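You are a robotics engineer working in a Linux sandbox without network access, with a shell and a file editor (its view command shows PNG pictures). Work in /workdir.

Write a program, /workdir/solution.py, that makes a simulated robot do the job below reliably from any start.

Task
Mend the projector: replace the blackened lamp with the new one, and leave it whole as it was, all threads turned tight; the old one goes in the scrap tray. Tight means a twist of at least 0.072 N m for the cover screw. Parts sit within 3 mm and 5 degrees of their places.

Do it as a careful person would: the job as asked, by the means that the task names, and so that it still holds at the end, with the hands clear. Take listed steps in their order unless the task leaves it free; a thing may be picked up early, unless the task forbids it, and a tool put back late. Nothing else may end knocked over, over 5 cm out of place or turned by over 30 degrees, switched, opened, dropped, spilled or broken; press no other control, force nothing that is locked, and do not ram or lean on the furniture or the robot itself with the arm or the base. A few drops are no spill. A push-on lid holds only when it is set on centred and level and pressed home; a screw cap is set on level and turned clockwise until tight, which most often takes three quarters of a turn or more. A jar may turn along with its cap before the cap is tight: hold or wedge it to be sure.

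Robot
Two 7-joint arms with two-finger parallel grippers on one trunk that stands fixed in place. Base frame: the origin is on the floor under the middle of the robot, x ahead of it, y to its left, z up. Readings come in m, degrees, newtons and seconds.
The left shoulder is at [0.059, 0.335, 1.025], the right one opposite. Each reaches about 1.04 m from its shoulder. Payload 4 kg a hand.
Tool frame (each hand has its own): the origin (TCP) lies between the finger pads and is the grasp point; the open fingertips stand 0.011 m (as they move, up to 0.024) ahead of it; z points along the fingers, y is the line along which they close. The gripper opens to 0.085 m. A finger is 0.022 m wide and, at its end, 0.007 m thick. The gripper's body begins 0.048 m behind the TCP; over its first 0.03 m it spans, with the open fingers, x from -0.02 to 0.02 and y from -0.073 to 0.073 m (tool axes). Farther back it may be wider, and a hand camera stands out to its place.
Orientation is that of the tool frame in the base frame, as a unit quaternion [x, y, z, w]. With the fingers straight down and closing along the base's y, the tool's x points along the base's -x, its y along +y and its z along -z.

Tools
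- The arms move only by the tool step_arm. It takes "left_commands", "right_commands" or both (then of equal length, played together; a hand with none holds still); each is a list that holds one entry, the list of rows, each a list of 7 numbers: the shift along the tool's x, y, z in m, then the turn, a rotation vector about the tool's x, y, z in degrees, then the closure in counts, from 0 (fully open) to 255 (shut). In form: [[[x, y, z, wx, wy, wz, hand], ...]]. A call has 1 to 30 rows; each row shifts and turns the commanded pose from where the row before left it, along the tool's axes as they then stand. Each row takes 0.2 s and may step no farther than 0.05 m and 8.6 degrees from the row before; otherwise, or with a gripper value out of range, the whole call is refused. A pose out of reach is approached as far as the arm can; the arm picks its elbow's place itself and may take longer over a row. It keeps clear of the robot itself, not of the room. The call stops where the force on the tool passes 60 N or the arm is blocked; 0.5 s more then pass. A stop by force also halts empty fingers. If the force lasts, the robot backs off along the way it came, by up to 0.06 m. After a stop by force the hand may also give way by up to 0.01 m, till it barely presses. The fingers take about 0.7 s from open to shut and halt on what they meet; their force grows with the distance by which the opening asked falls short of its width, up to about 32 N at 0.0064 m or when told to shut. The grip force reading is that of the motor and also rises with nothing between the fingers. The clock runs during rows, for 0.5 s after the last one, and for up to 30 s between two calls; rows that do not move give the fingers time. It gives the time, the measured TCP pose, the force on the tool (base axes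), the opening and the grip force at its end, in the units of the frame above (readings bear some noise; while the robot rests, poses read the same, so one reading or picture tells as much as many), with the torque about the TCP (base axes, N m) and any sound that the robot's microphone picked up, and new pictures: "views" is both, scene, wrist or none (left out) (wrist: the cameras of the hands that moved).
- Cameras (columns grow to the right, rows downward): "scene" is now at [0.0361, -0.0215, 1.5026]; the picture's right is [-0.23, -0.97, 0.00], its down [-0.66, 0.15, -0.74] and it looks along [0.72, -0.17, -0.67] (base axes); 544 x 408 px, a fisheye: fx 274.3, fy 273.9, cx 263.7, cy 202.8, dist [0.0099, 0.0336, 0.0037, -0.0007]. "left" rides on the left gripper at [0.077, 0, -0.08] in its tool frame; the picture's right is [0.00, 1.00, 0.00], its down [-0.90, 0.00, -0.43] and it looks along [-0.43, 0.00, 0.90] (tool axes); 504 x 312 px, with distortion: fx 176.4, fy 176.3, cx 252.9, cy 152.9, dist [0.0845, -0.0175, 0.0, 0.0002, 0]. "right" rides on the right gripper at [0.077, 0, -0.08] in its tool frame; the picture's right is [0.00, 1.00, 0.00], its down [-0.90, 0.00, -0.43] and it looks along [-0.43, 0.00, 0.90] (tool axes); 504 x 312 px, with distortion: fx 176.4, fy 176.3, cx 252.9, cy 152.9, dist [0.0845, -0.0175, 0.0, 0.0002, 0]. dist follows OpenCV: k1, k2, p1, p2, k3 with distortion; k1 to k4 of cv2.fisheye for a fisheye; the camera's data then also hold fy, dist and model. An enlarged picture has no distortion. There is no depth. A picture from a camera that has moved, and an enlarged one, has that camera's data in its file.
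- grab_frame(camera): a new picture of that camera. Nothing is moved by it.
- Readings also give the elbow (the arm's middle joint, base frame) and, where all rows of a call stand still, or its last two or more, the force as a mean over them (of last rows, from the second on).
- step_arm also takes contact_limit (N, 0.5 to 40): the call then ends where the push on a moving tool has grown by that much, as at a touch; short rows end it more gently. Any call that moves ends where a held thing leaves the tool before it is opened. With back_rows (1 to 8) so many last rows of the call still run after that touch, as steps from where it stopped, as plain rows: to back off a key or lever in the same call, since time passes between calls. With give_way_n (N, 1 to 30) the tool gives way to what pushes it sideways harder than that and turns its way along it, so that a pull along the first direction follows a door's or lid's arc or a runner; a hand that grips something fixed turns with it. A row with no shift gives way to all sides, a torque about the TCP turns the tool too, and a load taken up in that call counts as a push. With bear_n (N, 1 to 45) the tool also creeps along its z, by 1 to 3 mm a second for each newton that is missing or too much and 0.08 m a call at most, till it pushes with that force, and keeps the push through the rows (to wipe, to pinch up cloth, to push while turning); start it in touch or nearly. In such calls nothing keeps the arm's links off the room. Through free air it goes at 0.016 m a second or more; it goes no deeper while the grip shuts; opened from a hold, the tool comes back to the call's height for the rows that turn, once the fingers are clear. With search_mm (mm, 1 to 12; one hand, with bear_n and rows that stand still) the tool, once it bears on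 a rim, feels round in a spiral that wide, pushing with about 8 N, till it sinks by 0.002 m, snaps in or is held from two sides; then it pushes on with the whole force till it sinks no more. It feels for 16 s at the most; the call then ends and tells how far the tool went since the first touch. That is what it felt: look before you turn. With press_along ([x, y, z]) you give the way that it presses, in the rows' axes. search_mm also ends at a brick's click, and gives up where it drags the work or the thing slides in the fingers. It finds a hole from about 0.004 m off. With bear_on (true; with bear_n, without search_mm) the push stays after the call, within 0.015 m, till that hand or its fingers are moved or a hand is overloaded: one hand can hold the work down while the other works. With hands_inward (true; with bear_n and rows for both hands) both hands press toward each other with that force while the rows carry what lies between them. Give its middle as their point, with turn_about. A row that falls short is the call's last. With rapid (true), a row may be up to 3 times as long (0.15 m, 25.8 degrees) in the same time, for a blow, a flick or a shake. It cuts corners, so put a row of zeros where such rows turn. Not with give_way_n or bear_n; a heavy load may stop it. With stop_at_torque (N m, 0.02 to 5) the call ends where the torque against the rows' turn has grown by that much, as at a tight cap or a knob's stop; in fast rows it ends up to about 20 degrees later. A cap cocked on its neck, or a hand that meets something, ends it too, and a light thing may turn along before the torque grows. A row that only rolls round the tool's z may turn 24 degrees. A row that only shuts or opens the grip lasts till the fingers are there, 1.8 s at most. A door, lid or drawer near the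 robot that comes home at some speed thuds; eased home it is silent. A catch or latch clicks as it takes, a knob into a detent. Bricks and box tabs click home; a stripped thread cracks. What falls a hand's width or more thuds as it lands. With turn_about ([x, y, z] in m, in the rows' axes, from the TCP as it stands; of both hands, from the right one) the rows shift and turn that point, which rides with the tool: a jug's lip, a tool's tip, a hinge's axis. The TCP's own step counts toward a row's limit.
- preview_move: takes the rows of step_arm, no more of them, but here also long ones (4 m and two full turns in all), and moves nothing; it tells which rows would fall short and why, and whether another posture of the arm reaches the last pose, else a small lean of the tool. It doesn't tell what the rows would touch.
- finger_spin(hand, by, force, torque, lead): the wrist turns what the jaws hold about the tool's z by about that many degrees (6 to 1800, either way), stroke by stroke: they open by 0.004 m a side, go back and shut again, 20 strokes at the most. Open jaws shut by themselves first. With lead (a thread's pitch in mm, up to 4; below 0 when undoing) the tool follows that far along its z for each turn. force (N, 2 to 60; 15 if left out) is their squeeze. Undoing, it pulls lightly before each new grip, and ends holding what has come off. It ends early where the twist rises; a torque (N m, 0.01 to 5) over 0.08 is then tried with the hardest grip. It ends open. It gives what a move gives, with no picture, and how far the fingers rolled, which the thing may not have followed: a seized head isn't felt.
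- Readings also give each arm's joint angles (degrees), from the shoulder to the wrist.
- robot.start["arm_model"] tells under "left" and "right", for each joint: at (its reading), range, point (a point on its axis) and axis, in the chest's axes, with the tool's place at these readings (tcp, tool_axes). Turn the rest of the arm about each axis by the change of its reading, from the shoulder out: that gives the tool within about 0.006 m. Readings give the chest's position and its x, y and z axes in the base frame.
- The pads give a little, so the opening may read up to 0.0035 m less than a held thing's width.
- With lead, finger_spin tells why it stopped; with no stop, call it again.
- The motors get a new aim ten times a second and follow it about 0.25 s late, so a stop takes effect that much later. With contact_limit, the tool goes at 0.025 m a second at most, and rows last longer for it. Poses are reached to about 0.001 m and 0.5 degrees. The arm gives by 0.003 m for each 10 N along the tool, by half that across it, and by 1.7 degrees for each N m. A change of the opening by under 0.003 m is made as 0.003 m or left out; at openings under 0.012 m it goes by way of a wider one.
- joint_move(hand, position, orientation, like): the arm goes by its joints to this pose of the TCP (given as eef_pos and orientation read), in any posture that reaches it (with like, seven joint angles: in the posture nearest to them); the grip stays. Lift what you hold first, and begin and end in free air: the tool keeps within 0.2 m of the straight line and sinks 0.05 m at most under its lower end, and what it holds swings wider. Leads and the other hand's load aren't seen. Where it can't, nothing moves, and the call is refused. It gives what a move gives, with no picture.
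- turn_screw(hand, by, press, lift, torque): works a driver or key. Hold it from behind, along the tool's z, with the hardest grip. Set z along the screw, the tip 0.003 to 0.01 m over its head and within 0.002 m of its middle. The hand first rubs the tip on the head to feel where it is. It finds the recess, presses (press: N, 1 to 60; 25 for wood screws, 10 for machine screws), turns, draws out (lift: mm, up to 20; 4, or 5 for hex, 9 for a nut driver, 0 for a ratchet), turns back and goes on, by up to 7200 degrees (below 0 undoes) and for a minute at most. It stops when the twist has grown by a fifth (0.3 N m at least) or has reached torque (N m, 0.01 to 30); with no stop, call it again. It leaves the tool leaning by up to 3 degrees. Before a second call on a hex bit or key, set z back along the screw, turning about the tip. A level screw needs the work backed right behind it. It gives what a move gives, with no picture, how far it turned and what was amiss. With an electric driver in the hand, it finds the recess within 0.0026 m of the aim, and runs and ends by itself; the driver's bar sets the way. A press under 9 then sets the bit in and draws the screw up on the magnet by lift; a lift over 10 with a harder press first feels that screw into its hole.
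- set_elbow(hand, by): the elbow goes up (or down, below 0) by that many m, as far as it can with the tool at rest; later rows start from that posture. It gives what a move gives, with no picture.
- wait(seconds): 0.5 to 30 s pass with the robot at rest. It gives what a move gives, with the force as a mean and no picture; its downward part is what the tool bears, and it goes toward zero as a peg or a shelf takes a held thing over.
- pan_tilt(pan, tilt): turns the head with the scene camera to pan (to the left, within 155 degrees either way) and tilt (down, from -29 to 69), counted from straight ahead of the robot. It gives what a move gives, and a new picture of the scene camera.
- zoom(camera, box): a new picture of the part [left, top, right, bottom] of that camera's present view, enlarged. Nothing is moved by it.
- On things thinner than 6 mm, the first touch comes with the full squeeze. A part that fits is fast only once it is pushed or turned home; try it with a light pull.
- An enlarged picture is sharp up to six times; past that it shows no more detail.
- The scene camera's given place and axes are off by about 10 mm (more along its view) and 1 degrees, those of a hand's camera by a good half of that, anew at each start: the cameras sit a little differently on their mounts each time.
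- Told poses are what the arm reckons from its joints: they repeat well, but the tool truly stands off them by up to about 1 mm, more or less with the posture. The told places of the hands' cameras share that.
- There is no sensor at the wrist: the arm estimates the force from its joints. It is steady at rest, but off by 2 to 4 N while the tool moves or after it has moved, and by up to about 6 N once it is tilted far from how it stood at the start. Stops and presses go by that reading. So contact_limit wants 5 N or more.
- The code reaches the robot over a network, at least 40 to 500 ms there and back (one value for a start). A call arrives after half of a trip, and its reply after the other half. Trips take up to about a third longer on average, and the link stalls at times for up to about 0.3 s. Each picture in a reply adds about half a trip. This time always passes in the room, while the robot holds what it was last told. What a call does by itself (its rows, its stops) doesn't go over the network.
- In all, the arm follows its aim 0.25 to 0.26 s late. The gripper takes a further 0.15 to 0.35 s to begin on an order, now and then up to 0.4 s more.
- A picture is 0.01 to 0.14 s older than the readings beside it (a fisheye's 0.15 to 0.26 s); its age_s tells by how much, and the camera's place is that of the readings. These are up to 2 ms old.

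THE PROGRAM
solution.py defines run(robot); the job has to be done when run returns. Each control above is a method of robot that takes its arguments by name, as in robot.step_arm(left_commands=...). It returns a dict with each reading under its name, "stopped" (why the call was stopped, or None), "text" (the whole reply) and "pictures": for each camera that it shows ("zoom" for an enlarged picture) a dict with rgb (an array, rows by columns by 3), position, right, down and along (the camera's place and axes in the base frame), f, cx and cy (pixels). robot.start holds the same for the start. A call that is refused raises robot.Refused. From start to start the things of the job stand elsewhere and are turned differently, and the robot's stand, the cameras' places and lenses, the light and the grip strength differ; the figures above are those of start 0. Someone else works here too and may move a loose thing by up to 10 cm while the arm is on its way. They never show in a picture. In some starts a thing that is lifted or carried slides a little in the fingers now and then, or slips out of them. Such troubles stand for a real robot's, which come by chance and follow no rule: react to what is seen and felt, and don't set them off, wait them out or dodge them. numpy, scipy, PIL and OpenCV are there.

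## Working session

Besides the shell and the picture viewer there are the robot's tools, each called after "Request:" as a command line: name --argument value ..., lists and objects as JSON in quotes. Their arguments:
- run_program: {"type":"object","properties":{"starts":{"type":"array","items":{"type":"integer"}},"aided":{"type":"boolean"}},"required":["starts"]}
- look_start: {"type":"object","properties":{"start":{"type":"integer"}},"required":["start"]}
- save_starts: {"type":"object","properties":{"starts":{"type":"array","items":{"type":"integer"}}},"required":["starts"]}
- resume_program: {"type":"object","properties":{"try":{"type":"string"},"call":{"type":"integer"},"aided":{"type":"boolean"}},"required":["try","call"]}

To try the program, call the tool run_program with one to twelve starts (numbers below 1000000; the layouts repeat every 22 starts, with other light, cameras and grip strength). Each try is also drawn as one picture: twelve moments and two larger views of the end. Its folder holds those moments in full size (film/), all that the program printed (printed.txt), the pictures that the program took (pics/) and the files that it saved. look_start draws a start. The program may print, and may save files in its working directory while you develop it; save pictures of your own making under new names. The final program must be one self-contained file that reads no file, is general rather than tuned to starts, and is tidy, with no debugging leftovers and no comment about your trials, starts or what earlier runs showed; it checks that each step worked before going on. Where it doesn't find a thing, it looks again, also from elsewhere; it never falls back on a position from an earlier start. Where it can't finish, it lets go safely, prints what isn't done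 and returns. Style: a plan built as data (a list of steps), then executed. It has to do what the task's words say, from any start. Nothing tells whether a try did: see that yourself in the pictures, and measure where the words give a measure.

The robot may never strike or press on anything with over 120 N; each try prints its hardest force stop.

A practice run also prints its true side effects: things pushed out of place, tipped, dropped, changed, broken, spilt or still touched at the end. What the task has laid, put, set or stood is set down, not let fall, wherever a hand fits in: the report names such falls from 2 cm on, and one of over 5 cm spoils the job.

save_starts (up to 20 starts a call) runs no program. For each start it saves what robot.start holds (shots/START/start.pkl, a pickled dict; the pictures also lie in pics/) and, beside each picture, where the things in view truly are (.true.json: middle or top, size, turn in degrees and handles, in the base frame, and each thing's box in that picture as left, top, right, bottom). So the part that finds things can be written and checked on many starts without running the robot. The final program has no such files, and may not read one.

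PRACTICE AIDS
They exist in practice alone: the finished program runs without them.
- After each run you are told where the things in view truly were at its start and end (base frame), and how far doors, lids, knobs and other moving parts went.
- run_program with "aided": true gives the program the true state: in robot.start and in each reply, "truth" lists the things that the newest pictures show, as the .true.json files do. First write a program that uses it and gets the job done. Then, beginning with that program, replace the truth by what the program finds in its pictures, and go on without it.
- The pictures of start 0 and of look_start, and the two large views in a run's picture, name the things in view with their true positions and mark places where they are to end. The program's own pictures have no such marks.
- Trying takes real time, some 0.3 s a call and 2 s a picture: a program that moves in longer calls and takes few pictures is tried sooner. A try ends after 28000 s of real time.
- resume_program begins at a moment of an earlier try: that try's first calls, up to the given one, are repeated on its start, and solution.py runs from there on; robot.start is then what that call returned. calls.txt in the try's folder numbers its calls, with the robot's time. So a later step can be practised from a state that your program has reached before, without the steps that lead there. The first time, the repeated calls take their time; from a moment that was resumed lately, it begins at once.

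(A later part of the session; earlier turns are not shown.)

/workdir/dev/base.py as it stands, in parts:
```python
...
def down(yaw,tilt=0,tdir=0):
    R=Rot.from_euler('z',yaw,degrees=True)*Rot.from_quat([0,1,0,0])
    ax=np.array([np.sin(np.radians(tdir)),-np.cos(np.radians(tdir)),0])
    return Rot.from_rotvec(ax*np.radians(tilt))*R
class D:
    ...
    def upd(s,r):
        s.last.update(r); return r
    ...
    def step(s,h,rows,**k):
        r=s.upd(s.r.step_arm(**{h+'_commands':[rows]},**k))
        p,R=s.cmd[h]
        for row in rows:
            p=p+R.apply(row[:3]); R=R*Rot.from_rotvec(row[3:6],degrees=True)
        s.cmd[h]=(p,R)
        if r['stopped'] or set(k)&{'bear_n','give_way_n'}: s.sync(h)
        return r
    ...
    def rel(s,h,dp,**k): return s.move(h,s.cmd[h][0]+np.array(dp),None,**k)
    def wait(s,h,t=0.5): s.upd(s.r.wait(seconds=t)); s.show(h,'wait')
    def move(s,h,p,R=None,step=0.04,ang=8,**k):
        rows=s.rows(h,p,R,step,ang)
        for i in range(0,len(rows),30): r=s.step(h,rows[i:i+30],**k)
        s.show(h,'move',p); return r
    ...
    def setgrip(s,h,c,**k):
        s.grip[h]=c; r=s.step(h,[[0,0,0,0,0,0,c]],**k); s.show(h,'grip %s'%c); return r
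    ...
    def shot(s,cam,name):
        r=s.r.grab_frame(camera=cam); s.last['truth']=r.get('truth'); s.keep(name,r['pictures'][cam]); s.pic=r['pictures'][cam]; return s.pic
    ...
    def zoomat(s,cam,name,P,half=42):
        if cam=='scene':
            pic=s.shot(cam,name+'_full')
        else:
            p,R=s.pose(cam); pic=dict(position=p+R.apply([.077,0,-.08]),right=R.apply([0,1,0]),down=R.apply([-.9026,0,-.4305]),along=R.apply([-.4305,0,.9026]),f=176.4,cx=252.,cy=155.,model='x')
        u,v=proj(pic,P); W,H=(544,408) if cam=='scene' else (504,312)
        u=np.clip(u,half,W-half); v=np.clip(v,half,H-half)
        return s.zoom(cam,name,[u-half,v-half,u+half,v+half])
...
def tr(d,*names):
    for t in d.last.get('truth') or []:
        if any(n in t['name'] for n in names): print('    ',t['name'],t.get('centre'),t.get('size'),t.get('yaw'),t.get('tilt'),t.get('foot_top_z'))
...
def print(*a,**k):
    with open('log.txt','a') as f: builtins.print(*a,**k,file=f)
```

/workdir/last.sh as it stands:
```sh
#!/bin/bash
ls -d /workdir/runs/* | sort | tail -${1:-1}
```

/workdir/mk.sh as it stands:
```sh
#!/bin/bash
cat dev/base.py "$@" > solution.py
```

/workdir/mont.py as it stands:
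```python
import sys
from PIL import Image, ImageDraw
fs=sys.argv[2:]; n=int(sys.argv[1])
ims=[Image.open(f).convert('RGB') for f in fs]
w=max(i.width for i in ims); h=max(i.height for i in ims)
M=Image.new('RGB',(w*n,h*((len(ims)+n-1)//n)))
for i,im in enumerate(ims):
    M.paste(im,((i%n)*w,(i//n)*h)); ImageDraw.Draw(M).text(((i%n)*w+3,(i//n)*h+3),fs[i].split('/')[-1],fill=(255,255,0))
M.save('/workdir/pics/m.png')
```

View /workdir/pics/m.png

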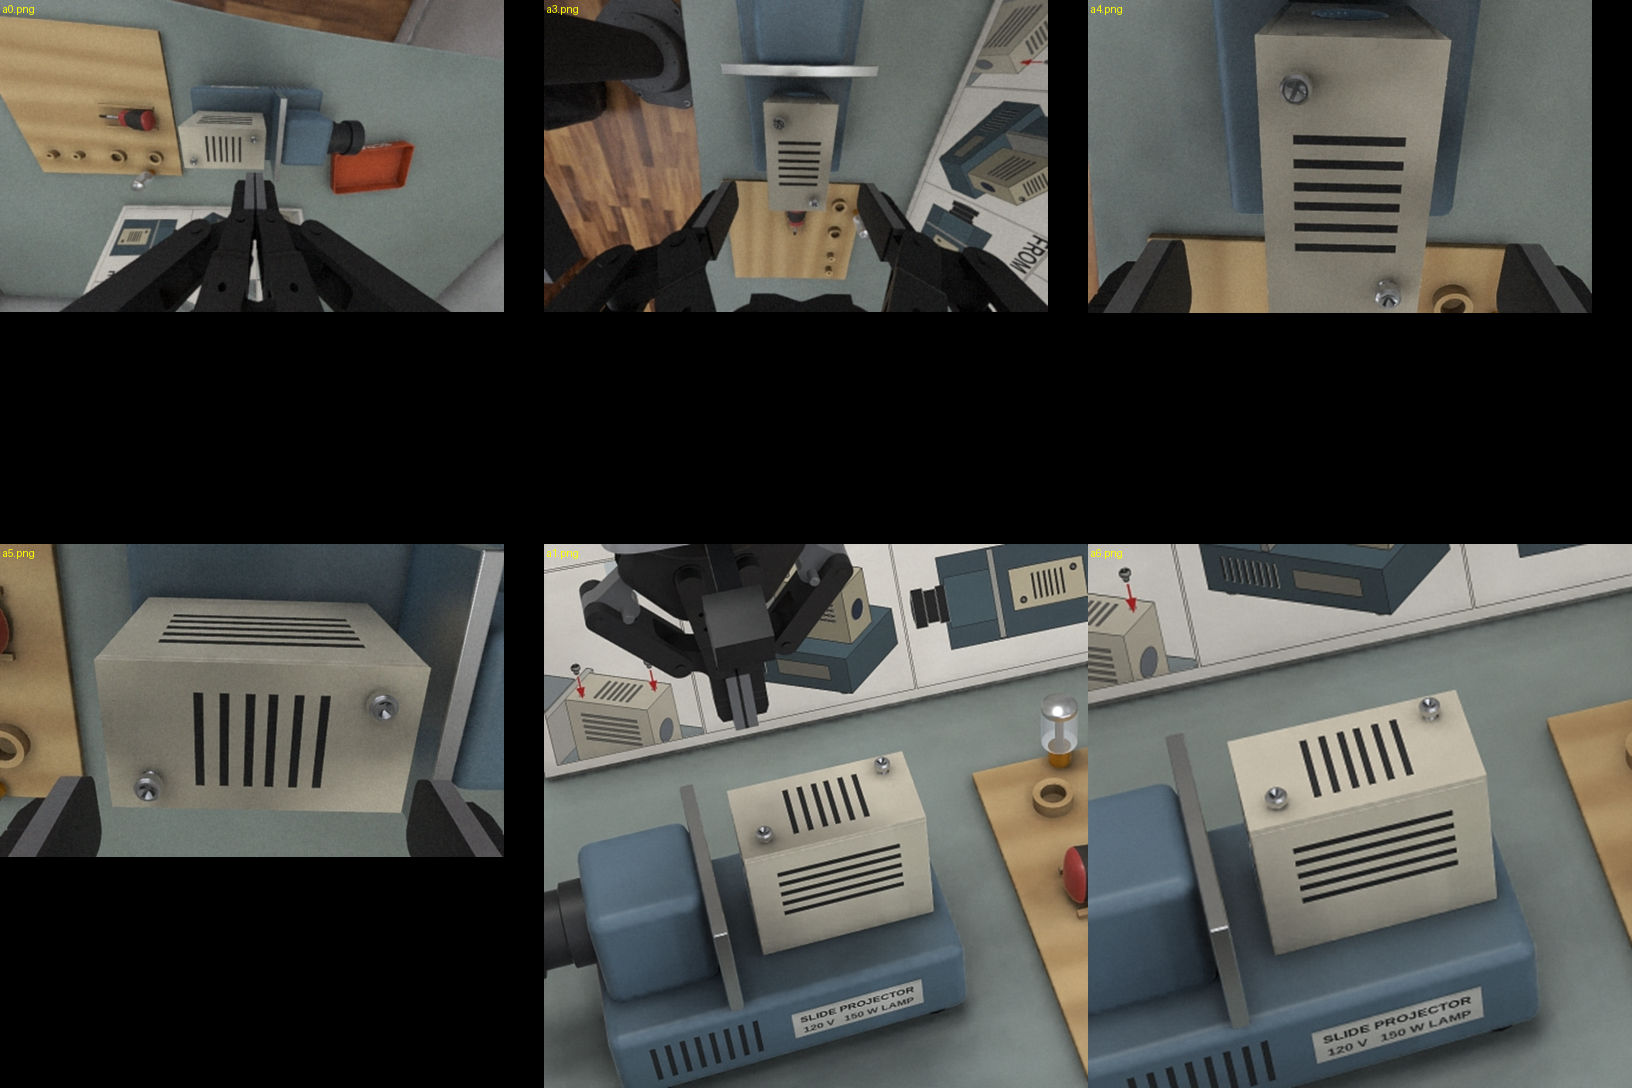

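```bash
cd /workdir; tail -2 runs/009_start0/calls.txt
```

```text
81 329.1 s step_arm
82 329.4 s grab_frame
```

Request:
resume_program --try "009_start0" --call 82 --aided true

```text
start 0: the program ran to its end; ended at 359 s after 18 calls; force stops 0; side effects: none; picture: runs/011_start0/film.png
truly, at the start (base frame, m): projector middle [0.638, 0.055, 0.81], turned -82.0 degrees; lamp middle [0.787, -0.163, 0.776], turned 168.0 degrees; lamp cover middle [0.646, -0.004, 0.843], turned -82.0 degrees; cover screw middle [0.666, -0.038, 0.882], turned -82.0 degrees; cover screw middle [0.626, 0.03, 0.882], turned -82.0 degrees; scrap tray top [0.707, 0.282, 0.744], turned -72.0 degrees; scrap tray middle [0.707, 0.282, 0.752], turned -72.0 degrees; stubby screwdriver middle [0.673, -0.19, 0.764], turned -84.0 degrees; projector board middle [0.675, -0.25, 0.75], turned -84.0 degrees
truly, at the end (base frame, m): projector middle [0.638, 0.055, 0.81], turned -82.0 degrees; lamp middle [0.788, -0.163, 0.776], turned 168.0 degrees; heat shield middle [0.646, -0.004, 0.84], turned -82.0 degrees; lamp cover middle [0.62, -0.3, 0.789], turned -82.0 degrees; cover screw middle [0.64, -0.333, 0.828], turned -32.0 degrees; cover screw middle [0.601, -0.266, 0.828], turned 74.0 degrees; scrap tray top [0.707, 0.282, 0.744], turned -72.0 degrees; stubby screwdriver middle [0.673, -0.19, 0.764], turned -84.0 degrees; projector board middle [0.675, -0.25, 0.75], turned -84.0 degrees; scrap tray middle [0.707, 0.282, 0.752], turned -72.0 degrees; projector leaflet middle [0.964, -0.013, 0.873], turned -83.0 degrees
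```

```bash
cd $(/workdir/last.sh) && pwd && cat log.txt | sed 's/\[0.009, 0.009, 0.01\]//' | cut -c1-230 | awk '!s[$0]++'; python3 /workdir/mont.py 3 a0.png a3.png a4.png a5.png a1.png a6.png; tail -1 calls.txt
```

```text
/workdir/runs/011_start0
move right t 333.8 pos [0.6458, -0.0041, 0.9675] err [0.  0.1 0.6] F [-1.5, 2.9, -2.7] T [-0.27, -0.22, -0.1] w 0.054 g 31.6 j7 76.0  
move right t 338.9 pos [0.6192, -0.3006, 0.9701] err [-0.8 -0.6  0.1] F [-0.1, 3.8, -0.8] T [-0.39, 0.06, 0.15] w 0.054 g 31.7 j7 109.8  
move right t 341.4 pos [0.6191, -0.3002, 0.8254] err [-0.9 -0.2  0.4] F [0.0, 3.2, -1.2] T [-0.35, -0.14, 0.07] w 0.054 g 31.7 j7 113.6  
move right t 344.1 pos [0.62, -0.3005, 0.8136] err [-0.  -0.5  8.6] F [-0.8, 2.7, 0.9] T [-0.43, -0.25, 0.01] w 0.054 g 31.4 j7 113.7 STOP stopped in row 10 (right hand): the force on the tool changed by as much as was asked; the 
grip 20 right t 345.7 pos [0.62, -0.3004, 0.8136]  F [-0.7, 2.8, 0.3] T [-0.31, -0.26, -0.01] w 0.0784 g 0.0 j7 113.7  
move right t 347.2 pos [0.6189, -0.3004, 0.9539] err [-1.1  0.1  0.3] F [0.0, 2.2, -0.2] T [-0.43, -0.02, 0.04] w 0.078 g 0.1 j7 109.4  
     lamp cover [0.62, -0.3, 0.789] [0.1, 0.054, 0.082] -82.0 0 [0.748, 0.829]
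     cover screw [0.64, -0.333, 0.828]  -32.0 0 [0.823, 0.833]
     cover screw [0.601, -0.266, 0.828]  74.0 0 [0.823, 0.833]
move right t 350.7 pos [0.6458, -0.0048, 0.9301] err [-0.2 -0.8  0.1] F [0.0, 3.4, 0.1] T [-0.56, -0.09, -0.06] w 0.0784 g 0.0 j7 77.4  
     projector [0.638, 0.055, 0.81] [0.239, 0.12, 0.14] -82.0 0 [0.74, 0.88]
     lamp [0.788, -0.163, 0.776] [0.025, 0.025, 0.057] 168.0 0 [0.748, 0.805]
     heat shield [0.646, -0.004, 0.84] [0.039, 0.039, 0.066] -82.0 0 [0.807, 0.873]
     scrap tray None [0.13, 0.09] -72.0 None None
     stubby screwdriver [0.673, -0.19, 0.764] [0.095, 0.036, 0.033] -84.0 0 [0.748, 0.781]
     projector board [0.675, -0.25, 0.75] [0.27, 0.26, 0.02] -84.0 0 [0.74, 0.76]
     projector leaflet [0.964, -0.013, 0.873] [0.42, 0.193, 0.265] -83.0 0 [0.74, 1.005]
     scrap tray [0.707, 0.282, 0.752] [0.14, 0.1, 0.025] -72.0 0 [0.74, 0.765]
move right t 354.8 pos [0.6467, -0.0044, 0.9297] err [ 0.7 -0.4 -0.3] F [-0.1, 2.9, 0.7] T [-0.39, 0.04, 0.07] w 0.0784 g 0.2 j7 163.0  
move right t 357.9 pos [0.6454, -0.1989, 0.9882] err [-0.6  1.1 -1.8] F [0.1, 0.8, 0.4] T [-0.01, 0.01, -0.03] w 0.078 g 0.1 j7 175.2  
100 358.5 s zoom
```

View /workdir/pics/m.png

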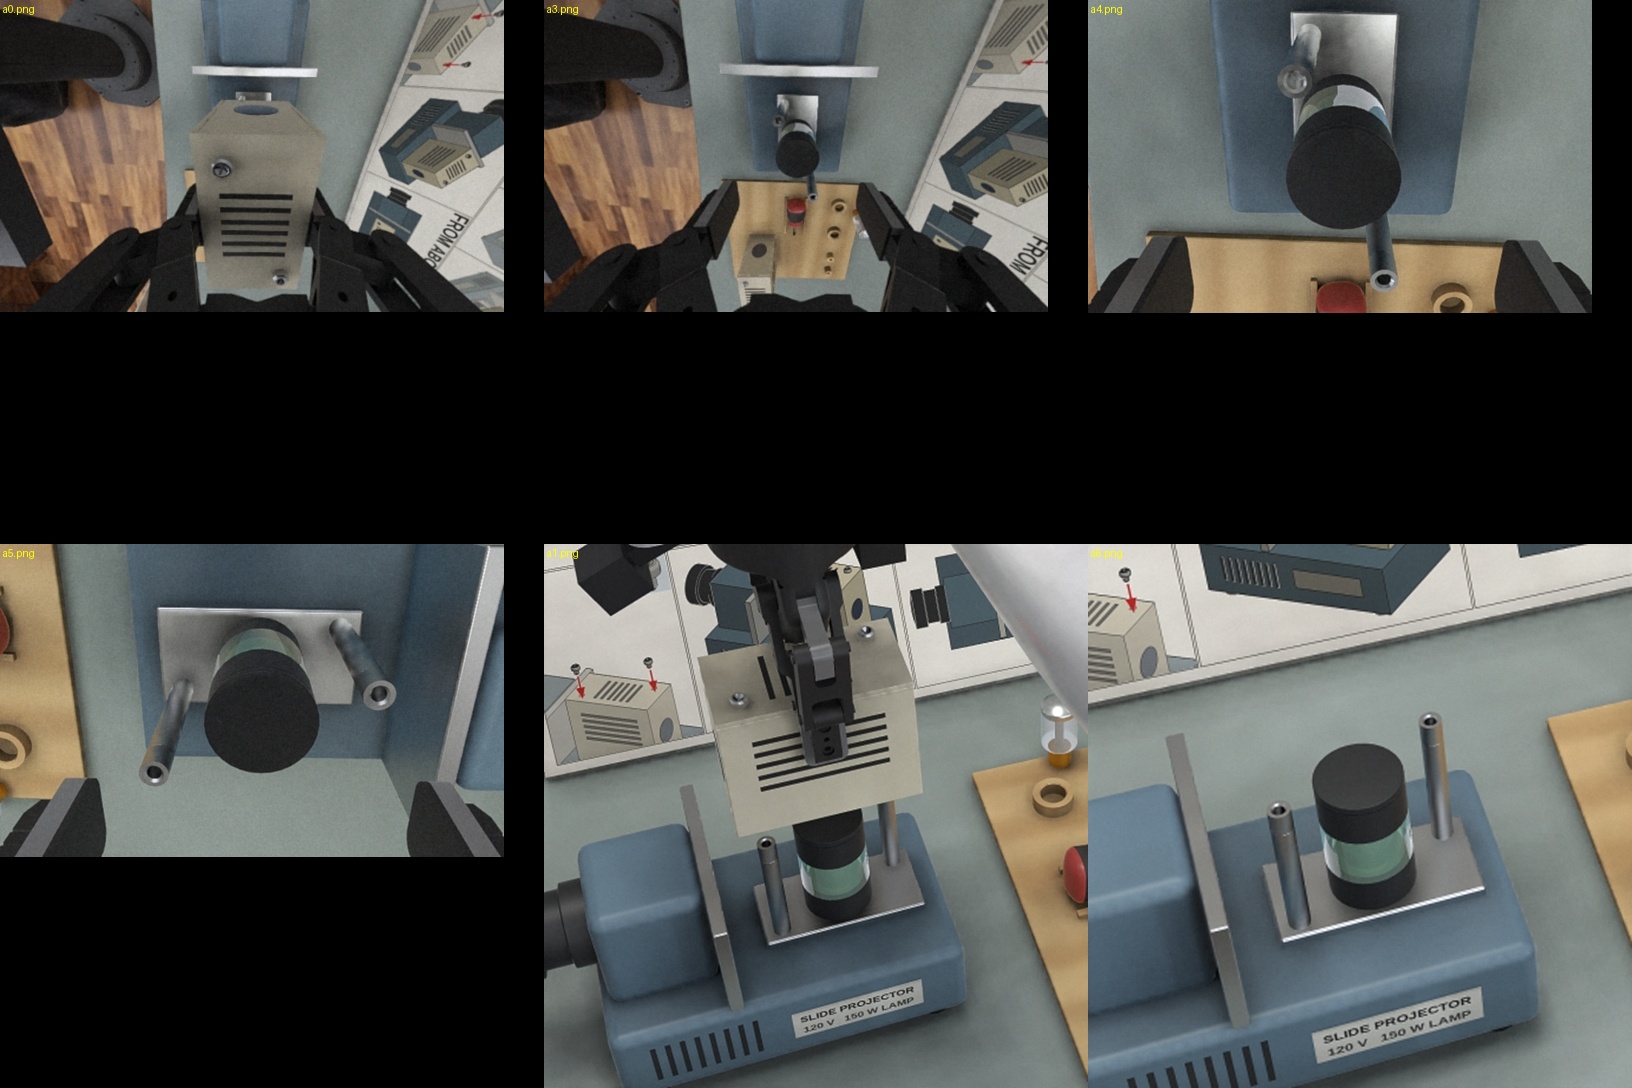

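```bash
cd /workdir && cat > dev/e7.py <<'E'
def run(robot):
    d=D(robot); h='right'; d.grip[h]=80
    C=np.array([0.646,-0.004,0.84])
    d.move(h,[0.646,-0.004,0.93],down(-60))
    d.move(h,[0.646,-0.004,0.874],step=0.01,contact_limit=8)
    d.setgrip(h,160)
    d.zoomat(h,'a0',C+[0,0,0.03],100)
    d.rel(h,[0,0,0.09],step=0.01,contact_limit=15)
    d.zoomat('scene','a1',C+[0,0,0.03],40)
    d.move(h,[0.70,-0.33,0.97],step=0.02)
    d.move(h,[0.70,-0.33,0.825],step=0.02)
    d.rel(h,[0,0,-0.02],step=0.002,contact_limit=6)
    d.setgrip(h,90)
    d.rel(h,[0,0,0.14])
    d.move(h,[0.646,-0.004,0.92],down(-82))
    d.shot(h,'a3');tr(d,'lamp','shield')
    d.zoomat(h,'a4',C,50)
    d.move(h,[0.646,-0.004,0.92],down(-172))
    d.zoomat(h,'a5',C,50)
    d.move(h,[0.646,-0.2,0.99])
    d.zoomat('scene','a6',C,25)
E
./mk.sh dev/e7.py
```

```text
(no output)
```

Request:
resume_program --try "011_start0" --call 100 --aided true

```text
start 0: the program ran to its end; ended at 396 s after 20 calls; force stops 0; side effects: none; picture: runs/012_start0/film.png
truly, at the start (base frame, m): projector middle [0.638, 0.055, 0.81], turned -82.0 degrees; lamp middle [0.787, -0.163, 0.776], turned 168.0 degrees; lamp cover middle [0.646, -0.004, 0.843], turned -82.0 degrees; cover screw middle [0.666, -0.038, 0.882], turned -82.0 degrees; cover screw middle [0.626, 0.03, 0.882], turned -82.0 degrees; scrap tray top [0.707, 0.282, 0.744], turned -72.0 degrees; scrap tray middle [0.707, 0.282, 0.752], turned -72.0 degrees; stubby screwdriver middle [0.673, -0.19, 0.764], turned -84.0 degrees; projector board middle [0.675, -0.25, 0.75], turned -84.0 degrees
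truly, at the end (base frame, m): projector middle [0.638, 0.055, 0.81], turned -82.0 degrees; lamp middle [0.788, -0.163, 0.776], turned 168.0 degrees; heat shield middle [0.701, -0.33, 0.781], turned -82.0 degrees; lamp cover middle [0.62, -0.3, 0.789], turned -82.0 degrees; cover screw middle [0.64, -0.333, 0.828], turned -32.0 degrees; cover screw middle [0.601, -0.266, 0.828], turned 74.0 degrees; blackened lamp middle [0.646, -0.004, 0.835], turned -82.0 degrees; scrap tray top [0.707, 0.282, 0.744], turned -72.0 degrees; stubby screwdriver middle [0.673, -0.19, 0.764], turned -84.0 degrees; projector board middle [0.675, -0.25, 0.75], turned -84.0 degrees; scrap tray middle [0.707, 0.282, 0.752], turned -72.0 degrees; projector leaflet middle [0.964, -0.013, 0.873], turned -83.0 degrees
```

```bash
cd $(/workdir/last.sh) && pwd && cat log.txt | sed 's/\[0.009, 0.009, 0.01\]//' | cut -c1-200 | awk '!s[$0]++'; python3 /workdir/mont.py 3 a0.png a4.png a5.png a1.png a6.png; tail -1 calls.txt
```

```text
/workdir/runs/012_start0
move right t 361.9 pos [0.647, -0.006, 0.9314] err [ 1.  -2.   1.4] F [0.0, 3.9, -0.1] T [-0.48, 0.03, 0.07] w 0.0584 g 0.1 j7 94.7  
move right t 364.9 pos [0.6465, -0.0052, 0.8752] err [ 0.5 -1.2  1.2] F [-1.1, 2.8, 1.6] T [-0.3, -0.23, 0.04] w 0.0584 g 0.2 j7 96.1  
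grip 160 right t 366.9 pos [0.6465, -0.0054, 0.8759]  F [-1.0, 2.8, 1.7] T [-0.29, -0.23, 0.04] w 0.0384 g 31.1 j7 96.1  
move right t 372.4 pos [0.6466, -0.0054, 0.965] err [ 0.6 -1.4  1. ] F [-0.5, 4.8, -1.3] T [-0.65, -0.09, -0.21] w 0.0384 g 30.7 j7 94.4  
move right t 377.7 pos [0.7015, -0.3311, 0.9705] err [ 1.5 -1.1  0.5] F [-1.3, 2.8, 0.7] T [-0.27, -0.16, 0.12] w 0.0384 g 30.8 j7 124.1  
move right t 380.2 pos [0.7007, -0.3301, 0.8261] err [ 0.7 -0.1  1.1] F [-1.2, 2.7, 1.3] T [-0.28, -0.18, 0.01] w 0.0384 g 30.5 j7 125.6  
move right t 382.7 pos [0.7015, -0.3308, 0.8167] err [ 1.5 -0.8 11.7] F [-2.2, 4.1, 2.9] T [-0.47, -0.3, 0.06] w 0.0384 g 30.7 j7 125.5 STOP stopped in row 9 (right hand): the force on the tool change
grip 90 right t 384.1 pos [0.7009, -0.3304, 0.8171]  F [-1.1, 4.2, 2.4] T [-0.51, -0.19, 0.03] w 0.0556 g 0.1 j7 125.5  
move right t 385.6 pos [0.7012, -0.3316, 0.9568] err [-0.3 -0.8  0.1] F [0.7, 1.9, -0.4] T [-0.09, 0.08, -0.02] w 0.0556 g 0.1 j7 123.7  
move right t 388.2 pos [0.6465, -0.0035, 0.9216] err [0.5 0.5 1.6] F [-0.7, 2.7, -0.8] T [-0.4, -0.01, 0.03] w 0.0556 g 0.1 j7 73.4  
     lamp [0.788, -0.163, 0.776] [0.025, 0.025, 0.057] 168.0 0 [0.748, 0.805]
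     heat shield [0.701, -0.33, 0.781] [0.039, 0.039, 0.066] -82.0 0 [0.748, 0.814]
     lamp cover [0.62, -0.3, 0.789] [0.1, 0.054, 0.082] -82.0 0 [0.748, 0.829]
     blackened lamp [0.646, -0.004, 0.835] [0.025, 0.025, 0.057] -82.0 0 [0.807, 0.864]
move right t 392.2 pos [0.6466, -0.0037, 0.9213] err [0.6 0.3 1.3] F [-0.5, 2.1, 0.7] T [-0.33, -0.11, -0.06] w 0.0556 g 0.0 j7 -12.3  
move right t 394.6 pos [0.6469, -0.1997, 0.9906] err [0.9 0.3 0.6] F [0.0, 1.6, -0.8] T [-0.17, -0.01, 0.02] w 0.0556 g 0.1 j7 7.4  
120 395.3 s zoom
```

View /workdir/pics/m.png

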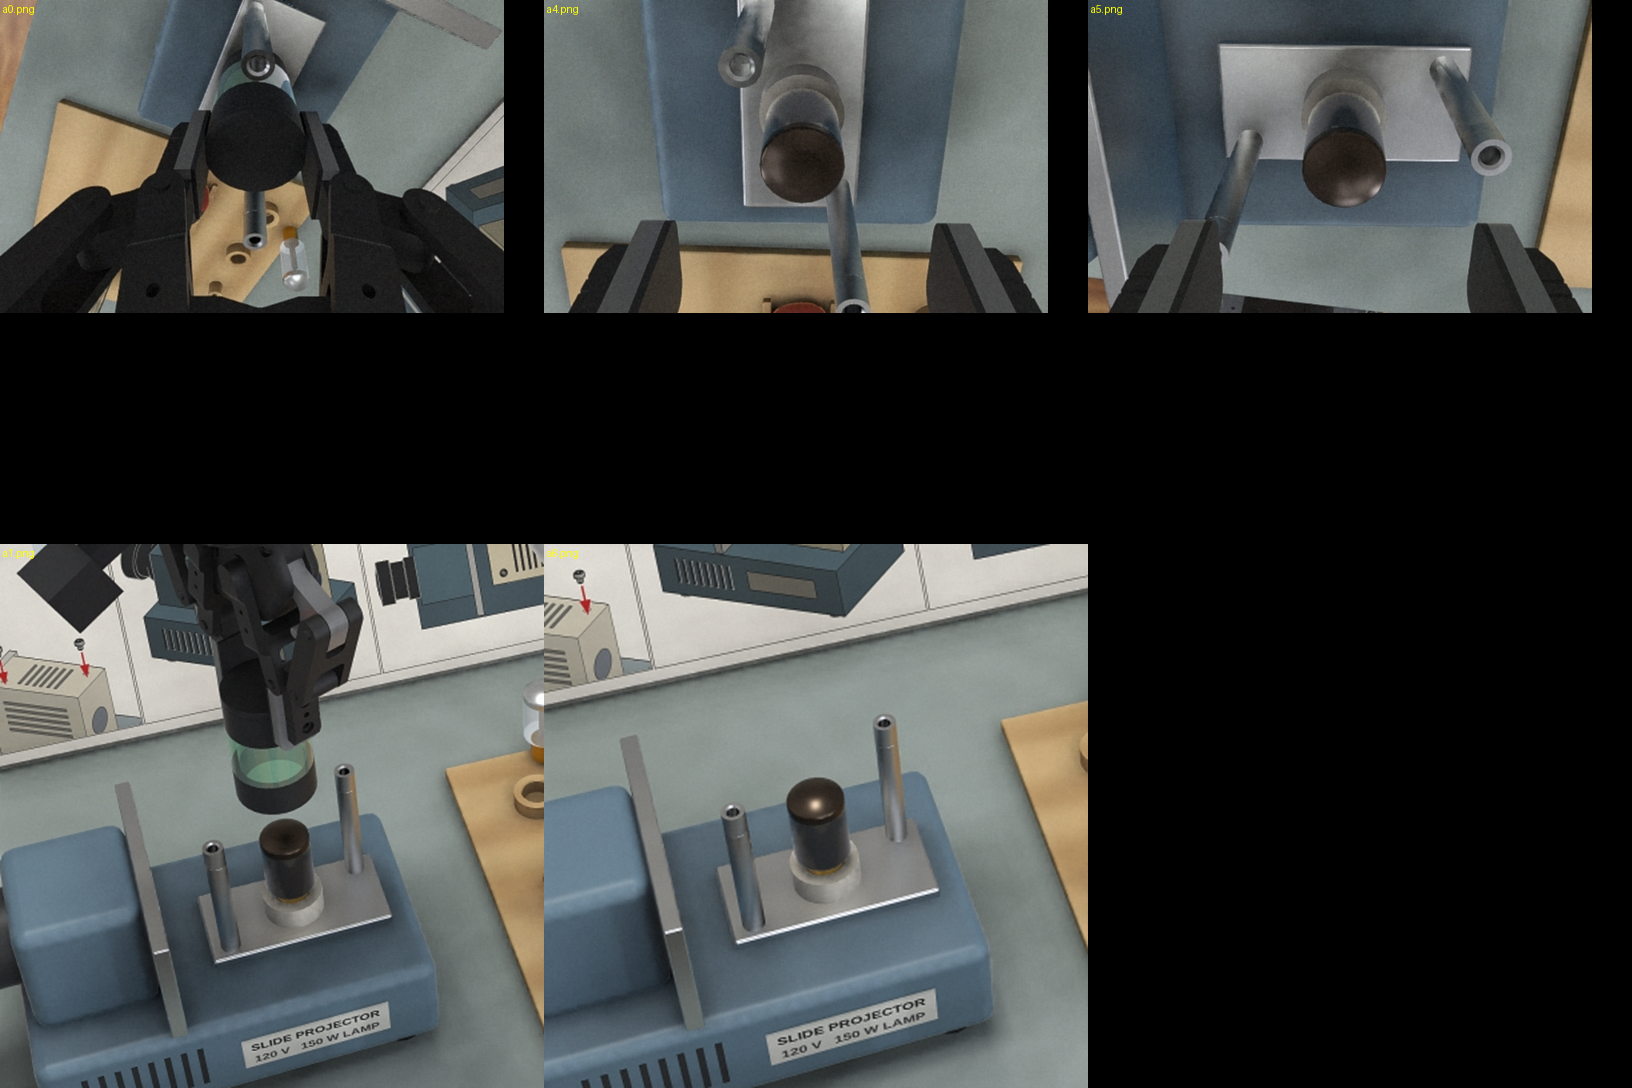

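```bash
cd /workdir && cat > dev/e8.py <<'E'
def run(robot):
    d=D(robot); h='right'; d.grip[h]=140
    C=np.array([0.646,-0.004,0.84])
    d.move(h,[0.646,-0.004,0.92],down(-60))
    d.move(h,[0.646,-0.004,0.866],step=0.01,contact_limit=8)
    d.setgrip(h,186); d.wait(h)
    d.zoomat(h,'a0',C+[0,0,0.015],60)
    for i in range(8):
        d.rel(h,[0,0,0.002],contact_limit=15); d.shot(h,'f'); tr(d,'black')
        if d.last['stopped']: return
    d.rel(h,[0,0,0.03],step=0.01,contact_limit=15)
    d.zoomat(h,'a1',C,60)
    d.zoomat('scene','a2',C+[0,0,0.01],25)
    d.rel(h,[0,0,0.05])
    d.move(h,[0.646,-0.004,0.96],down(-150))
    d.zoomat(h,'a3',C-[0,0,0.02],42)
    d.move(h,[0.646,-0.004,0.96],down(-60))
    d.move(h,[0.646,-0.004,0.89],step=0.01)
    for i in range(14):
        d.rel(h,[0,0,-0.002],contact_limit=15); d.shot(h,'f'); tr(d,'black')
        if d.last['stopped']: return
E
./mk.sh dev/e8.py
```

```text
(no output)
```

Request:
resume_program --try "012_start0" --call 120 --aided true

```text
start 0: the program ran to its end; ended at 449 s after 58 calls; force stops 0; side effects: pj lamp blown is still touched; picture: runs/013_start0/film.png
truly, at the start (base frame, m): projector middle [0.638, 0.055, 0.81], turned -82.0 degrees; lamp middle [0.787, -0.163, 0.776], turned 168.0 degrees; lamp cover middle [0.646, -0.004, 0.843], turned -82.0 degrees; cover screw middle [0.666, -0.038, 0.882], turned -82.0 degrees; cover screw middle [0.626, 0.03, 0.882], turned -82.0 degrees; scrap tray top [0.707, 0.282, 0.744], turned -72.0 degrees; scrap tray middle [0.707, 0.282, 0.752], turned -72.0 degrees; stubby screwdriver middle [0.673, -0.19, 0.764], turned -84.0 degrees; projector board middle [0.675, -0.25, 0.75], turned -84.0 degrees
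truly, at the end (base frame, m): projector middle [0.638, 0.055, 0.81], turned -82.0 degrees; lamp middle [0.788, -0.163, 0.776], turned 168.0 degrees; heat shield middle [0.701, -0.33, 0.781], turned -82.0 degrees; lamp cover middle [0.62, -0.3, 0.789], turned -82.0 degrees; blackened lamp middle [0.646, -0.004, 0.836], turned -82.0 degrees; scrap tray top [0.707, 0.282, 0.744], turned -72.0 degrees; stubby screwdriver middle [0.673, -0.19, 0.764], turned -84.0 degrees; projector board middle [0.675, -0.25, 0.75], turned -84.0 degrees; projector leaflet middle [0.964, -0.013, 0.873], turned -83.0 degrees; scrap tray middle [0.707, 0.282, 0.752], turned -72.0 degrees
```

```bash
cd $(/workdir/last.sh) && pwd && cat log.txt | sed 's/\[0.025, 0.025, 0.057\]//;s/ T \[[^]]*\]//;s/err \[[^]]*\]//' | cut -c1-200 | awk '!s[$0]++'; python3 /workdir/mont.py 4 a?.png; tail -1 calls.txt
```

```text
/workdir/runs/013_start0
move right t 399.1 pos [0.6463, -0.0035, 0.9202]  F [-0.5, 1.7, -1.2] w 0.0384 g 0.1 j7 93.4  
move right t 402.0 pos [0.6459, -0.0042, 0.8658]  F [-1.4, 3.1, 1.3] w 0.0384 g 0.0 j7 93.6  
grip 186 right t 403.6 pos [0.646, -0.0042, 0.8661]  F [-1.5, 3.1, 1.4] w 0.0248 g 17.1 j7 93.6  
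wait right t 404.8 pos [0.646, -0.0042, 0.8661]  F [-1.5, 3.1, 1.3] w 0.0248 g 16.7 j7 93.6  
move right t 406.2 pos [0.6458, -0.0044, 0.8681]  F [-1.5, 2.2, -0.2] w 0.0248 g 16.8 j7 93.6  
     blackened lamp [0.646, -0.004, 0.838]  -82.0 0 [0.809, 0.866]
move right t 407.5 pos [0.646, -0.0043, 0.87]  F [-1.6, 2.2, -0.4] w 0.0248 g 16.8 j7 93.6  
     blackened lamp [0.646, -0.004, 0.84]  -82.0 0 [0.811, 0.868]
move right t 408.9 pos [0.6459, -0.0044, 0.8719]  F [-1.5, 2.1, -1.1] w 0.0248 g 16.9 j7 93.5  
     blackened lamp [0.646, -0.004, 0.841]  -82.0 0 [0.813, 0.87]
move right t 410.2 pos [0.6461, -0.0043, 0.8737]  F [-1.8, 2.2, -1.2] w 0.0248 g 16.9 j7 93.5  
     blackened lamp [0.646, -0.004, 0.843]  -82.0 0 [0.815, 0.872]
move right t 411.5 pos [0.6461, -0.0044, 0.8756]  F [-1.8, 2.5, -0.6] w 0.0248 g 16.9 j7 93.5  
     blackened lamp [0.646, -0.004, 0.845]  -82.0 0 [0.817, 0.874]
move right t 412.8 pos [0.6459, -0.0043, 0.8777]  F [-1.8, 1.8, -0.5] w 0.0248 g 17.4 j7 93.5  
     blackened lamp [0.646, -0.004, 0.847]  -82.0 0 [0.819, 0.876]
move right t 414.1 pos [0.6459, -0.0043, 0.8797]  F [-2.5, 2.6, -1.2] w 0.0248 g 17.0 j7 93.5  
     blackened lamp [0.646, -0.004, 0.849]  -82.0 0 [0.821, 0.878]
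move right t 415.5 pos [0.6459, -0.0043, 0.8816]  F [-2.6, 2.1, -1.4] w 0.0248 g 17.4 j7 93.5  
     blackened lamp [0.646, -0.004, 0.851]  -82.0 0 [0.823, 0.88]
move right t 417.8 pos [0.646, -0.0041, 0.9122]  F [-0.8, 1.3, -0.1] w 0.0248 g 17.3 j7 93.1  
move right t 420.3 pos [0.6462, -0.0041, 0.9614]  F [-0.1, 3.4, -0.2] w 0.0248 g 17.1 j7 92.6  
move right t 423.4 pos [0.6462, -0.0038, 0.96]  F [0.2, 3.3, 0.1] w 0.0248 g 17.2 j7 5.8  
move right t 427.0 pos [0.6464, -0.0043, 0.9599]  F [-1.5, 3.1, 0.3] w 0.0248 g 16.9 j7 92.6  
move right t 429.3 pos [0.6458, -0.0042, 0.8887]  F [-0.3, 0.9, 0.3] w 0.0248 g 17.0 j7 93.6  
move right t 430.3 pos [0.6459, -0.0044, 0.8866]  F [-0.1, 1.4, 0.9] w 0.0248 g 16.8 j7 93.6  
     blackened lamp [0.646, -0.004, 0.856]  -82.0 0 [0.828, 0.885]
move right t 431.6 pos [0.6461, -0.0044, 0.8842]  F [-0.3, 1.2, 0.7] w 0.0248 g 17.0 j7 93.6  
     blackened lamp [0.646, -0.004, 0.854]  -82.0 0 [0.825, 0.882]
move right t 433.0 pos [0.6461, -0.0043, 0.8824]  F [-0.4, 1.9, 1.4] w 0.0248 g 17.5 j7 93.6  
     blackened lamp [0.646, -0.004, 0.852]  -82.0 0 [0.823, 0.881]
move right t 434.4 pos [0.6461, -0.0042, 0.8804]  F [-0.8, 2.3, 1.5] w 0.0248 g 17.1 j7 93.6  
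     blackened lamp [0.646, -0.004, 0.85]  -82.0 0 [0.821, 0.878]
move right t 435.7 pos [0.6463, -0.0041, 0.8791]  F [-0.8, 2.6, 2.3] w 0.0248 g 17.0 j7 93.6  
     blackened lamp [0.646, -0.004, 0.848]  -82.0 0 [0.82, 0.877]
move right t 437.2 pos [0.6456, -0.0041, 0.8765]  F [-1.3, 2.7, 2.6] w 0.0248 g 17.0 j7 93.6  
     blackened lamp [0.646, -0.004, 0.847]  -82.0 0 [0.818, 0.875]
move right t 438.6 pos [0.6457, -0.0043, 0.8744]  F [-1.4, 2.8, 2.1] w 0.0248 g 16.1 j7 93.7  
     blackened lamp [0.646, -0.004, 0.844]  -82.0 0 [0.815, 0.872]
move right t 439.9 pos [0.6455, -0.0044, 0.8726]  F [-1.7, 2.5, 1.9] w 0.0248 g 16.9 j7 93.7  
     blackened lamp [0.646, -0.004, 0.842]  -82.0 0 [0.813, 0.871]
move right t 441.3 pos [0.6456, -0.0041, 0.8705]  F [-1.1, 2.7, 1.2] w 0.0248 g 17.3 j7 93.7  
     blackened lamp [0.646, -0.004, 0.84]  -82.0 0 [0.811, 0.869]
move right t 442.7 pos [0.6458, -0.0042, 0.8684]  F [-1.3, 2.7, 0.4] w 0.0248 g 16.9 j7 93.7  
     blackened lamp [0.646, -0.004, 0.838]  -82.0 0 [0.809, 0.867]
move right t 444.0 pos [0.6457, -0.0042, 0.8663]  F [-1.4, 2.5, 0.0] w 0.0248 g 16.5 j7 93.7  
     blackened lamp [0.646, -0.004, 0.836]  -82.0 0 [0.807, 0.865]
move right t 445.5 pos [0.6459, -0.0041, 0.8659]  F [-1.2, 2.3, 1.9] w 0.0248 g 16.8 j7 93.7  
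     blackened lamp [0.646, -0.004, 0.836]  -82.0 0 [0.807, 0.864]
move right t 446.8 pos [0.6459, -0.0041, 0.8659]  F [-1.7, 1.8, 5.3] w 0.0248 g 16.7 j7 93.7  
move right t 448.1 pos [0.6461, -0.004, 0.8659]  F [-2.2, 1.5, 7.8] w 0.0248 g 16.8 j7 93.7  
178 448.4 s grab_frame
```

View /workdir/pics/m.png

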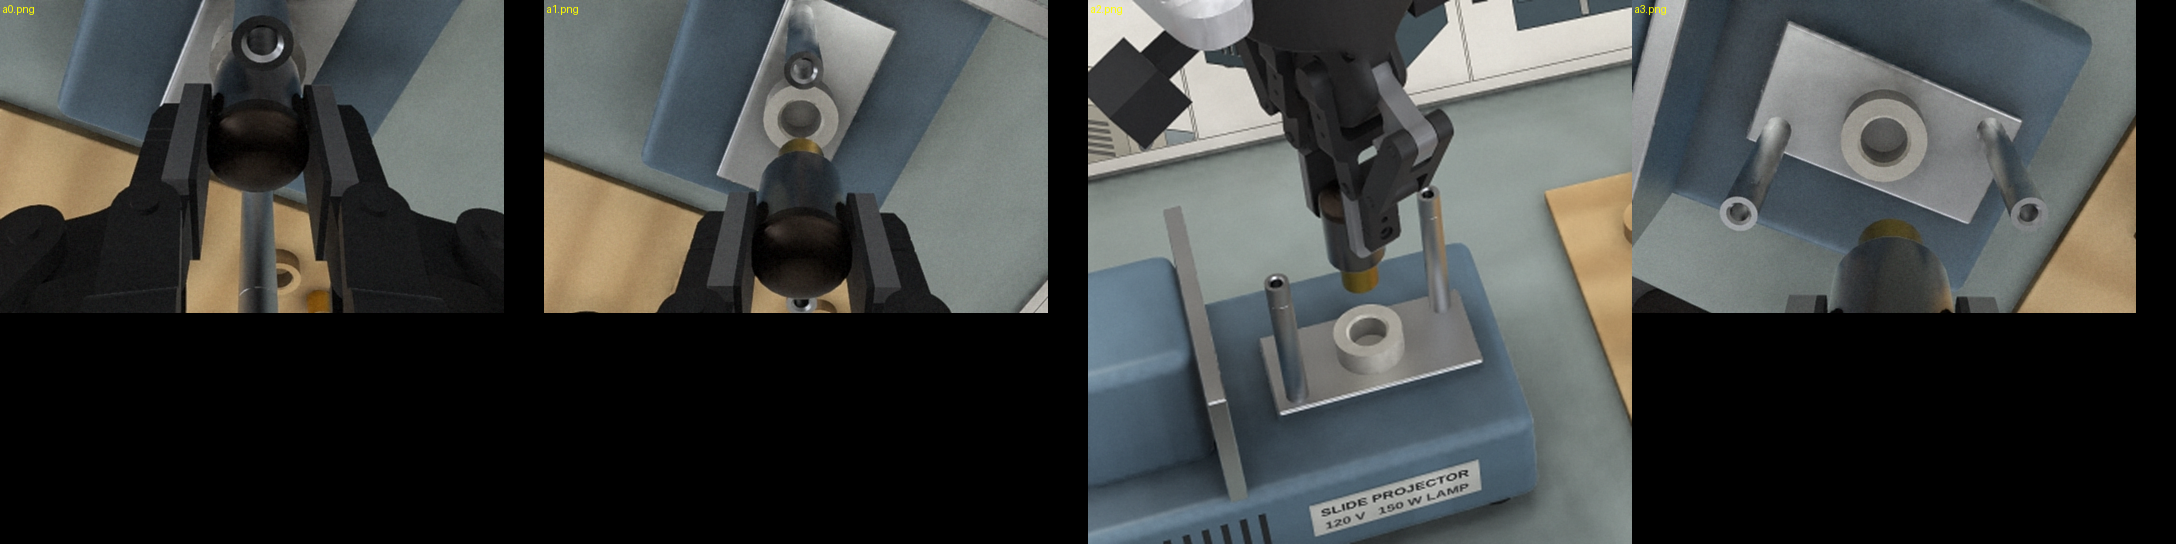

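```bash
cd /workdir && head -86 runs/011_start0/calls.txt | tail -5; cat > dev/e9.py <<'E'
def scr(d,S):
    d.shot('right','f')
    for t in d.last['truth']:
        if t['name']=='cover screw' and np.hypot(*(np.array(t['centre'])-S)[:2])<0.01: return t['centre'],t['yaw'],t['tilt'],t['foot_top_z']
def stroke(d,h,S,deg,lead,grip,op,back=True,**k):
    d.grip[h]=grip; d.step(h,[[0]*6+[grip]]); T0=d.last[h+'_ft_torque'][2]
    n=int(np.ceil(abs(deg)/20))
    z=np.diff(np.round(np.linspace(0,lead*deg/360,n+1),4))
    p0,R0=d.cmd[h]
    d.step(h,[[0,0,float(z[i]),0,0,deg/n,grip] for i in range(n)],**k); st=d.last['stopped']
    d.upd(d.r.wait(seconds=1)); T1=d.last[h+'_ft_torque'][2]; L=dict(d.last)
    d.grip[h]=op; d.step(h,[[0]*6+[op]]); d.upd(d.r.wait(seconds=1)); T2=d.last[h+'_ft_torque'][2]
    print(L['t'],L[h+'_eef_pos'],L[h+'_contact_force'],d.last[h+'_contact_force'],L[h+'_grip_force'],'T',T0,T1,T2,round(T1-T2,2),scr(d,S),st and st[:100])
    if back:
        rem=np.degrees((R0.inv()*d.cmd[h][1]).as_rotvec()[2])%360 if deg>0 else deg
        d.step(h,[[0,0,0,0,0,-rem/n,op]]*n)
def run(robot):
    d=D(robot); h='right'; d.grip[h]=255
    S=np.array([0.666,-0.038,0.887]); S2=np.array([0.626,0.03,0.887])
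    d.move(h,[0.6457,-0.0043,0.88],step=0.01,contact_limit=8)
    d.move(h,[0.6457,-0.0043,0.865],step=0.002,contact_limit=8)
    d.setgrip(h,30); d.rel(h,[0,0,0.06]); d.shot(h,'f'); tr(d,'cover')
    d.zoomat(h,'a0',[0.646,-0.004,0.883],70)
    d.grip[h]=200
    d.move(h,[S[0],S[1],0.93],down(0)); d.move(h,[S[0],S[1],0.9112],step=0.005)
    for i in range(8):
        stroke(d,h,S,270,0.0007 if i<6 else 0,255,200)
    d.zoomat(h,'a1',S,42)
E
./mk.sh dev/e9.py
```

```text
82 329.4 s grab_frame
83 333.8 s step_arm
84 334.0 s grab_frame
85 334.4 s grab_frame
86 334.9 s zoom
```

Request:
resume_program --try "011_start0" --call 83 --aided true

```text
start 0: the program ran to its end; ended at 485 s after 65 calls; force stops 0; side effects: none; picture: runs/014_start0/film.png
truly, at the start (base frame, m): projector middle [0.638, 0.055, 0.81], turned -82.0 degrees; lamp middle [0.787, -0.163, 0.776], turned 168.0 degrees; lamp cover middle [0.646, -0.004, 0.843], turned -82.0 degrees; cover screw middle [0.666, -0.038, 0.882], turned -82.0 degrees; cover screw middle [0.626, 0.03, 0.882], turned -82.0 degrees; scrap tray top [0.707, 0.282, 0.744], turned -72.0 degrees; scrap tray middle [0.707, 0.282, 0.752], turned -72.0 degrees; stubby screwdriver middle [0.673, -0.19, 0.764], turned -84.0 degrees; projector board middle [0.675, -0.25, 0.75], turned -84.0 degrees
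truly, at the end (base frame, m): projector middle [0.638, 0.055, 0.81], turned -82.0 degrees; lamp middle [0.787, -0.163, 0.776], turned 168.0 degrees; lamp cover middle [0.646, -0.005, 0.843], turned -82.0 degrees; cover screw middle [0.666, -0.038, 0.882], turned -39.0 degrees; cover screw middle [0.626, 0.03, 0.885], turned 74.0 degrees; scrap tray top [0.707, 0.282, 0.744], turned -72.0 degrees; stubby screwdriver middle [0.673, -0.19, 0.764], turned -84.0 degrees; projector board middle [0.675, -0.25, 0.75], turned -84.0 degrees; projector leaflet middle [0.964, -0.013, 0.873], turned -83.0 degrees; scrap tray middle [0.707, 0.282, 0.752], turned -72.0 degrees
```

```bash
cd $(/workdir/last.sh) && pwd && cat log.txt | cut -c1-250 | awk '!s[$0]++'; python3 /workdir/mont.py 4 a?.png; tail -1 calls.txt
```

```text
/workdir/runs/014_start0
move right t 338.0 pos [0.6455, -0.0048, 0.8789] err [-0.2 -0.5 -1.1] F [-0.8, 3.7, -0.8] T [-0.41, -0.22, 0.04] w 0.054 g 31.4 j7 79.6  
move right t 340.4 pos [0.6462, -0.0047, 0.8676] err [ 0.5 -0.4  2.6] F [-0.1, 2.1, 4.9] T [-0.07, 0.01, 0.03] w 0.054 g 31.0 j7 79.8  
grip 30 right t 342.3 pos [0.6462, -0.0047, 0.8676]  F [-0.4, 2.8, 1.3] T [-0.22, -0.14, 0.0] w 0.0752 g 0.0 j7 79.8  
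move right t 343.5 pos [0.6454, -0.0051, 0.924] err [-0.3 -0.8 -1. ] F [0.5, 3.0, 0.6] T [-0.4, -0.03, -0.02] w 0.0752 g 0.0 j7 78.0  
     lamp cover [0.646, -0.004, 0.843] [0.1, 0.054, 0.082] -82.0 0 [0.802, 0.883]
     cover screw [0.666, -0.038, 0.885] [0.009, 0.009, 0.01] -36.0 0 [0.88, 0.891]
     cover screw [0.626, 0.03, 0.885] [0.009, 0.009, 0.01] 74.0 0 [0.88, 0.891]
move right t 347.3 pos [0.6663, -0.0385, 0.9294] err [ 0.3 -0.5 -0.6] F [-0.1, 3.2, -0.6] T [-0.62, -0.01, 0.01] w 0.0181 g 0.2 j7 159.0  
move right t 348.9 pos [0.6655, -0.0387, 0.9096] err [-0.5 -0.7 -1.6] F [0.2, 2.3, -0.8] T [-0.24, -0.04, 0.05] w 0.0181 g 0.0 j7 159.1  
357.9 [0.6656, -0.0364, 0.9105] [-1.4, 6.0, -1.0] [-0.2, 2.7, -0.7] 31.5 T 0.05 0.02 0.03 -0.01 ([0.666, -0.038, 0.885], 62.0, 0, [0.88, 0.89]) None
374.8 [0.6655, -0.0365, 0.9098] [-1.7, 4.3, -1.6] [-1.0, 0.8, -0.8] 31.5 T -0.11 0.01 -0.01 0.02 ([0.666, -0.038, 0.884], 153.0, 0, [0.879, 0.889]) None
391.6 [0.6655, -0.0361, 0.9091] [-0.4, 6.3, 0.2] [-0.6, 2.6, 1.3] 31.9 T -0.14 -0.16 -0.02 -0.14 ([0.666, -0.038, 0.884], -117.0, 0, [0.878, 0.889]) None
408.3 [0.6655, -0.0364, 0.9085] [-0.6, 4.7, 0.8] [-1.0, 1.0, -0.1] 32.0 T 0.12 -0.09 -0.14 0.05 ([0.666, -0.038, 0.883], -27.0, 0, [0.878, 0.888]) None
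425.2 [0.6654, -0.0362, 0.9079] [-0.4, 6.3, 1.1] [-0.1, 4.3, 1.5] 32.0 T 0.0 -0.03 -0.08 0.05 ([0.666, -0.038, 0.882], 63.0, 0, [0.877, 0.888]) None
442.3 [0.6654, -0.039, 0.908] [-1.6, -0.9, 0.8] [0.7, 2.2, 0.8] 32.0 T -0.01 -0.05 0.07 -0.12 ([0.666, -0.038, 0.882], -38.0, 0, [0.877, 0.887]) None
459.1 [0.6656, -0.0395, 0.908] [-3.0, 1.6, 0.4] [-0.9, 2.9, -0.5] 32.6 T -0.03 -0.17 -0.17 0.0 ([0.666, -0.038, 0.882], -39.0, 0, [0.877, 0.887]) None
476.1 [0.6657, -0.0394, 0.908] [-1.3, 1.1, -0.7] [1.4, 2.3, 0.8] 31.9 T -0.13 -0.16 -0.13 -0.03 ([0.666, -0.038, 0.882], -39.0, 0, [0.877, 0.887]) None
148 484.9 s zoom
```

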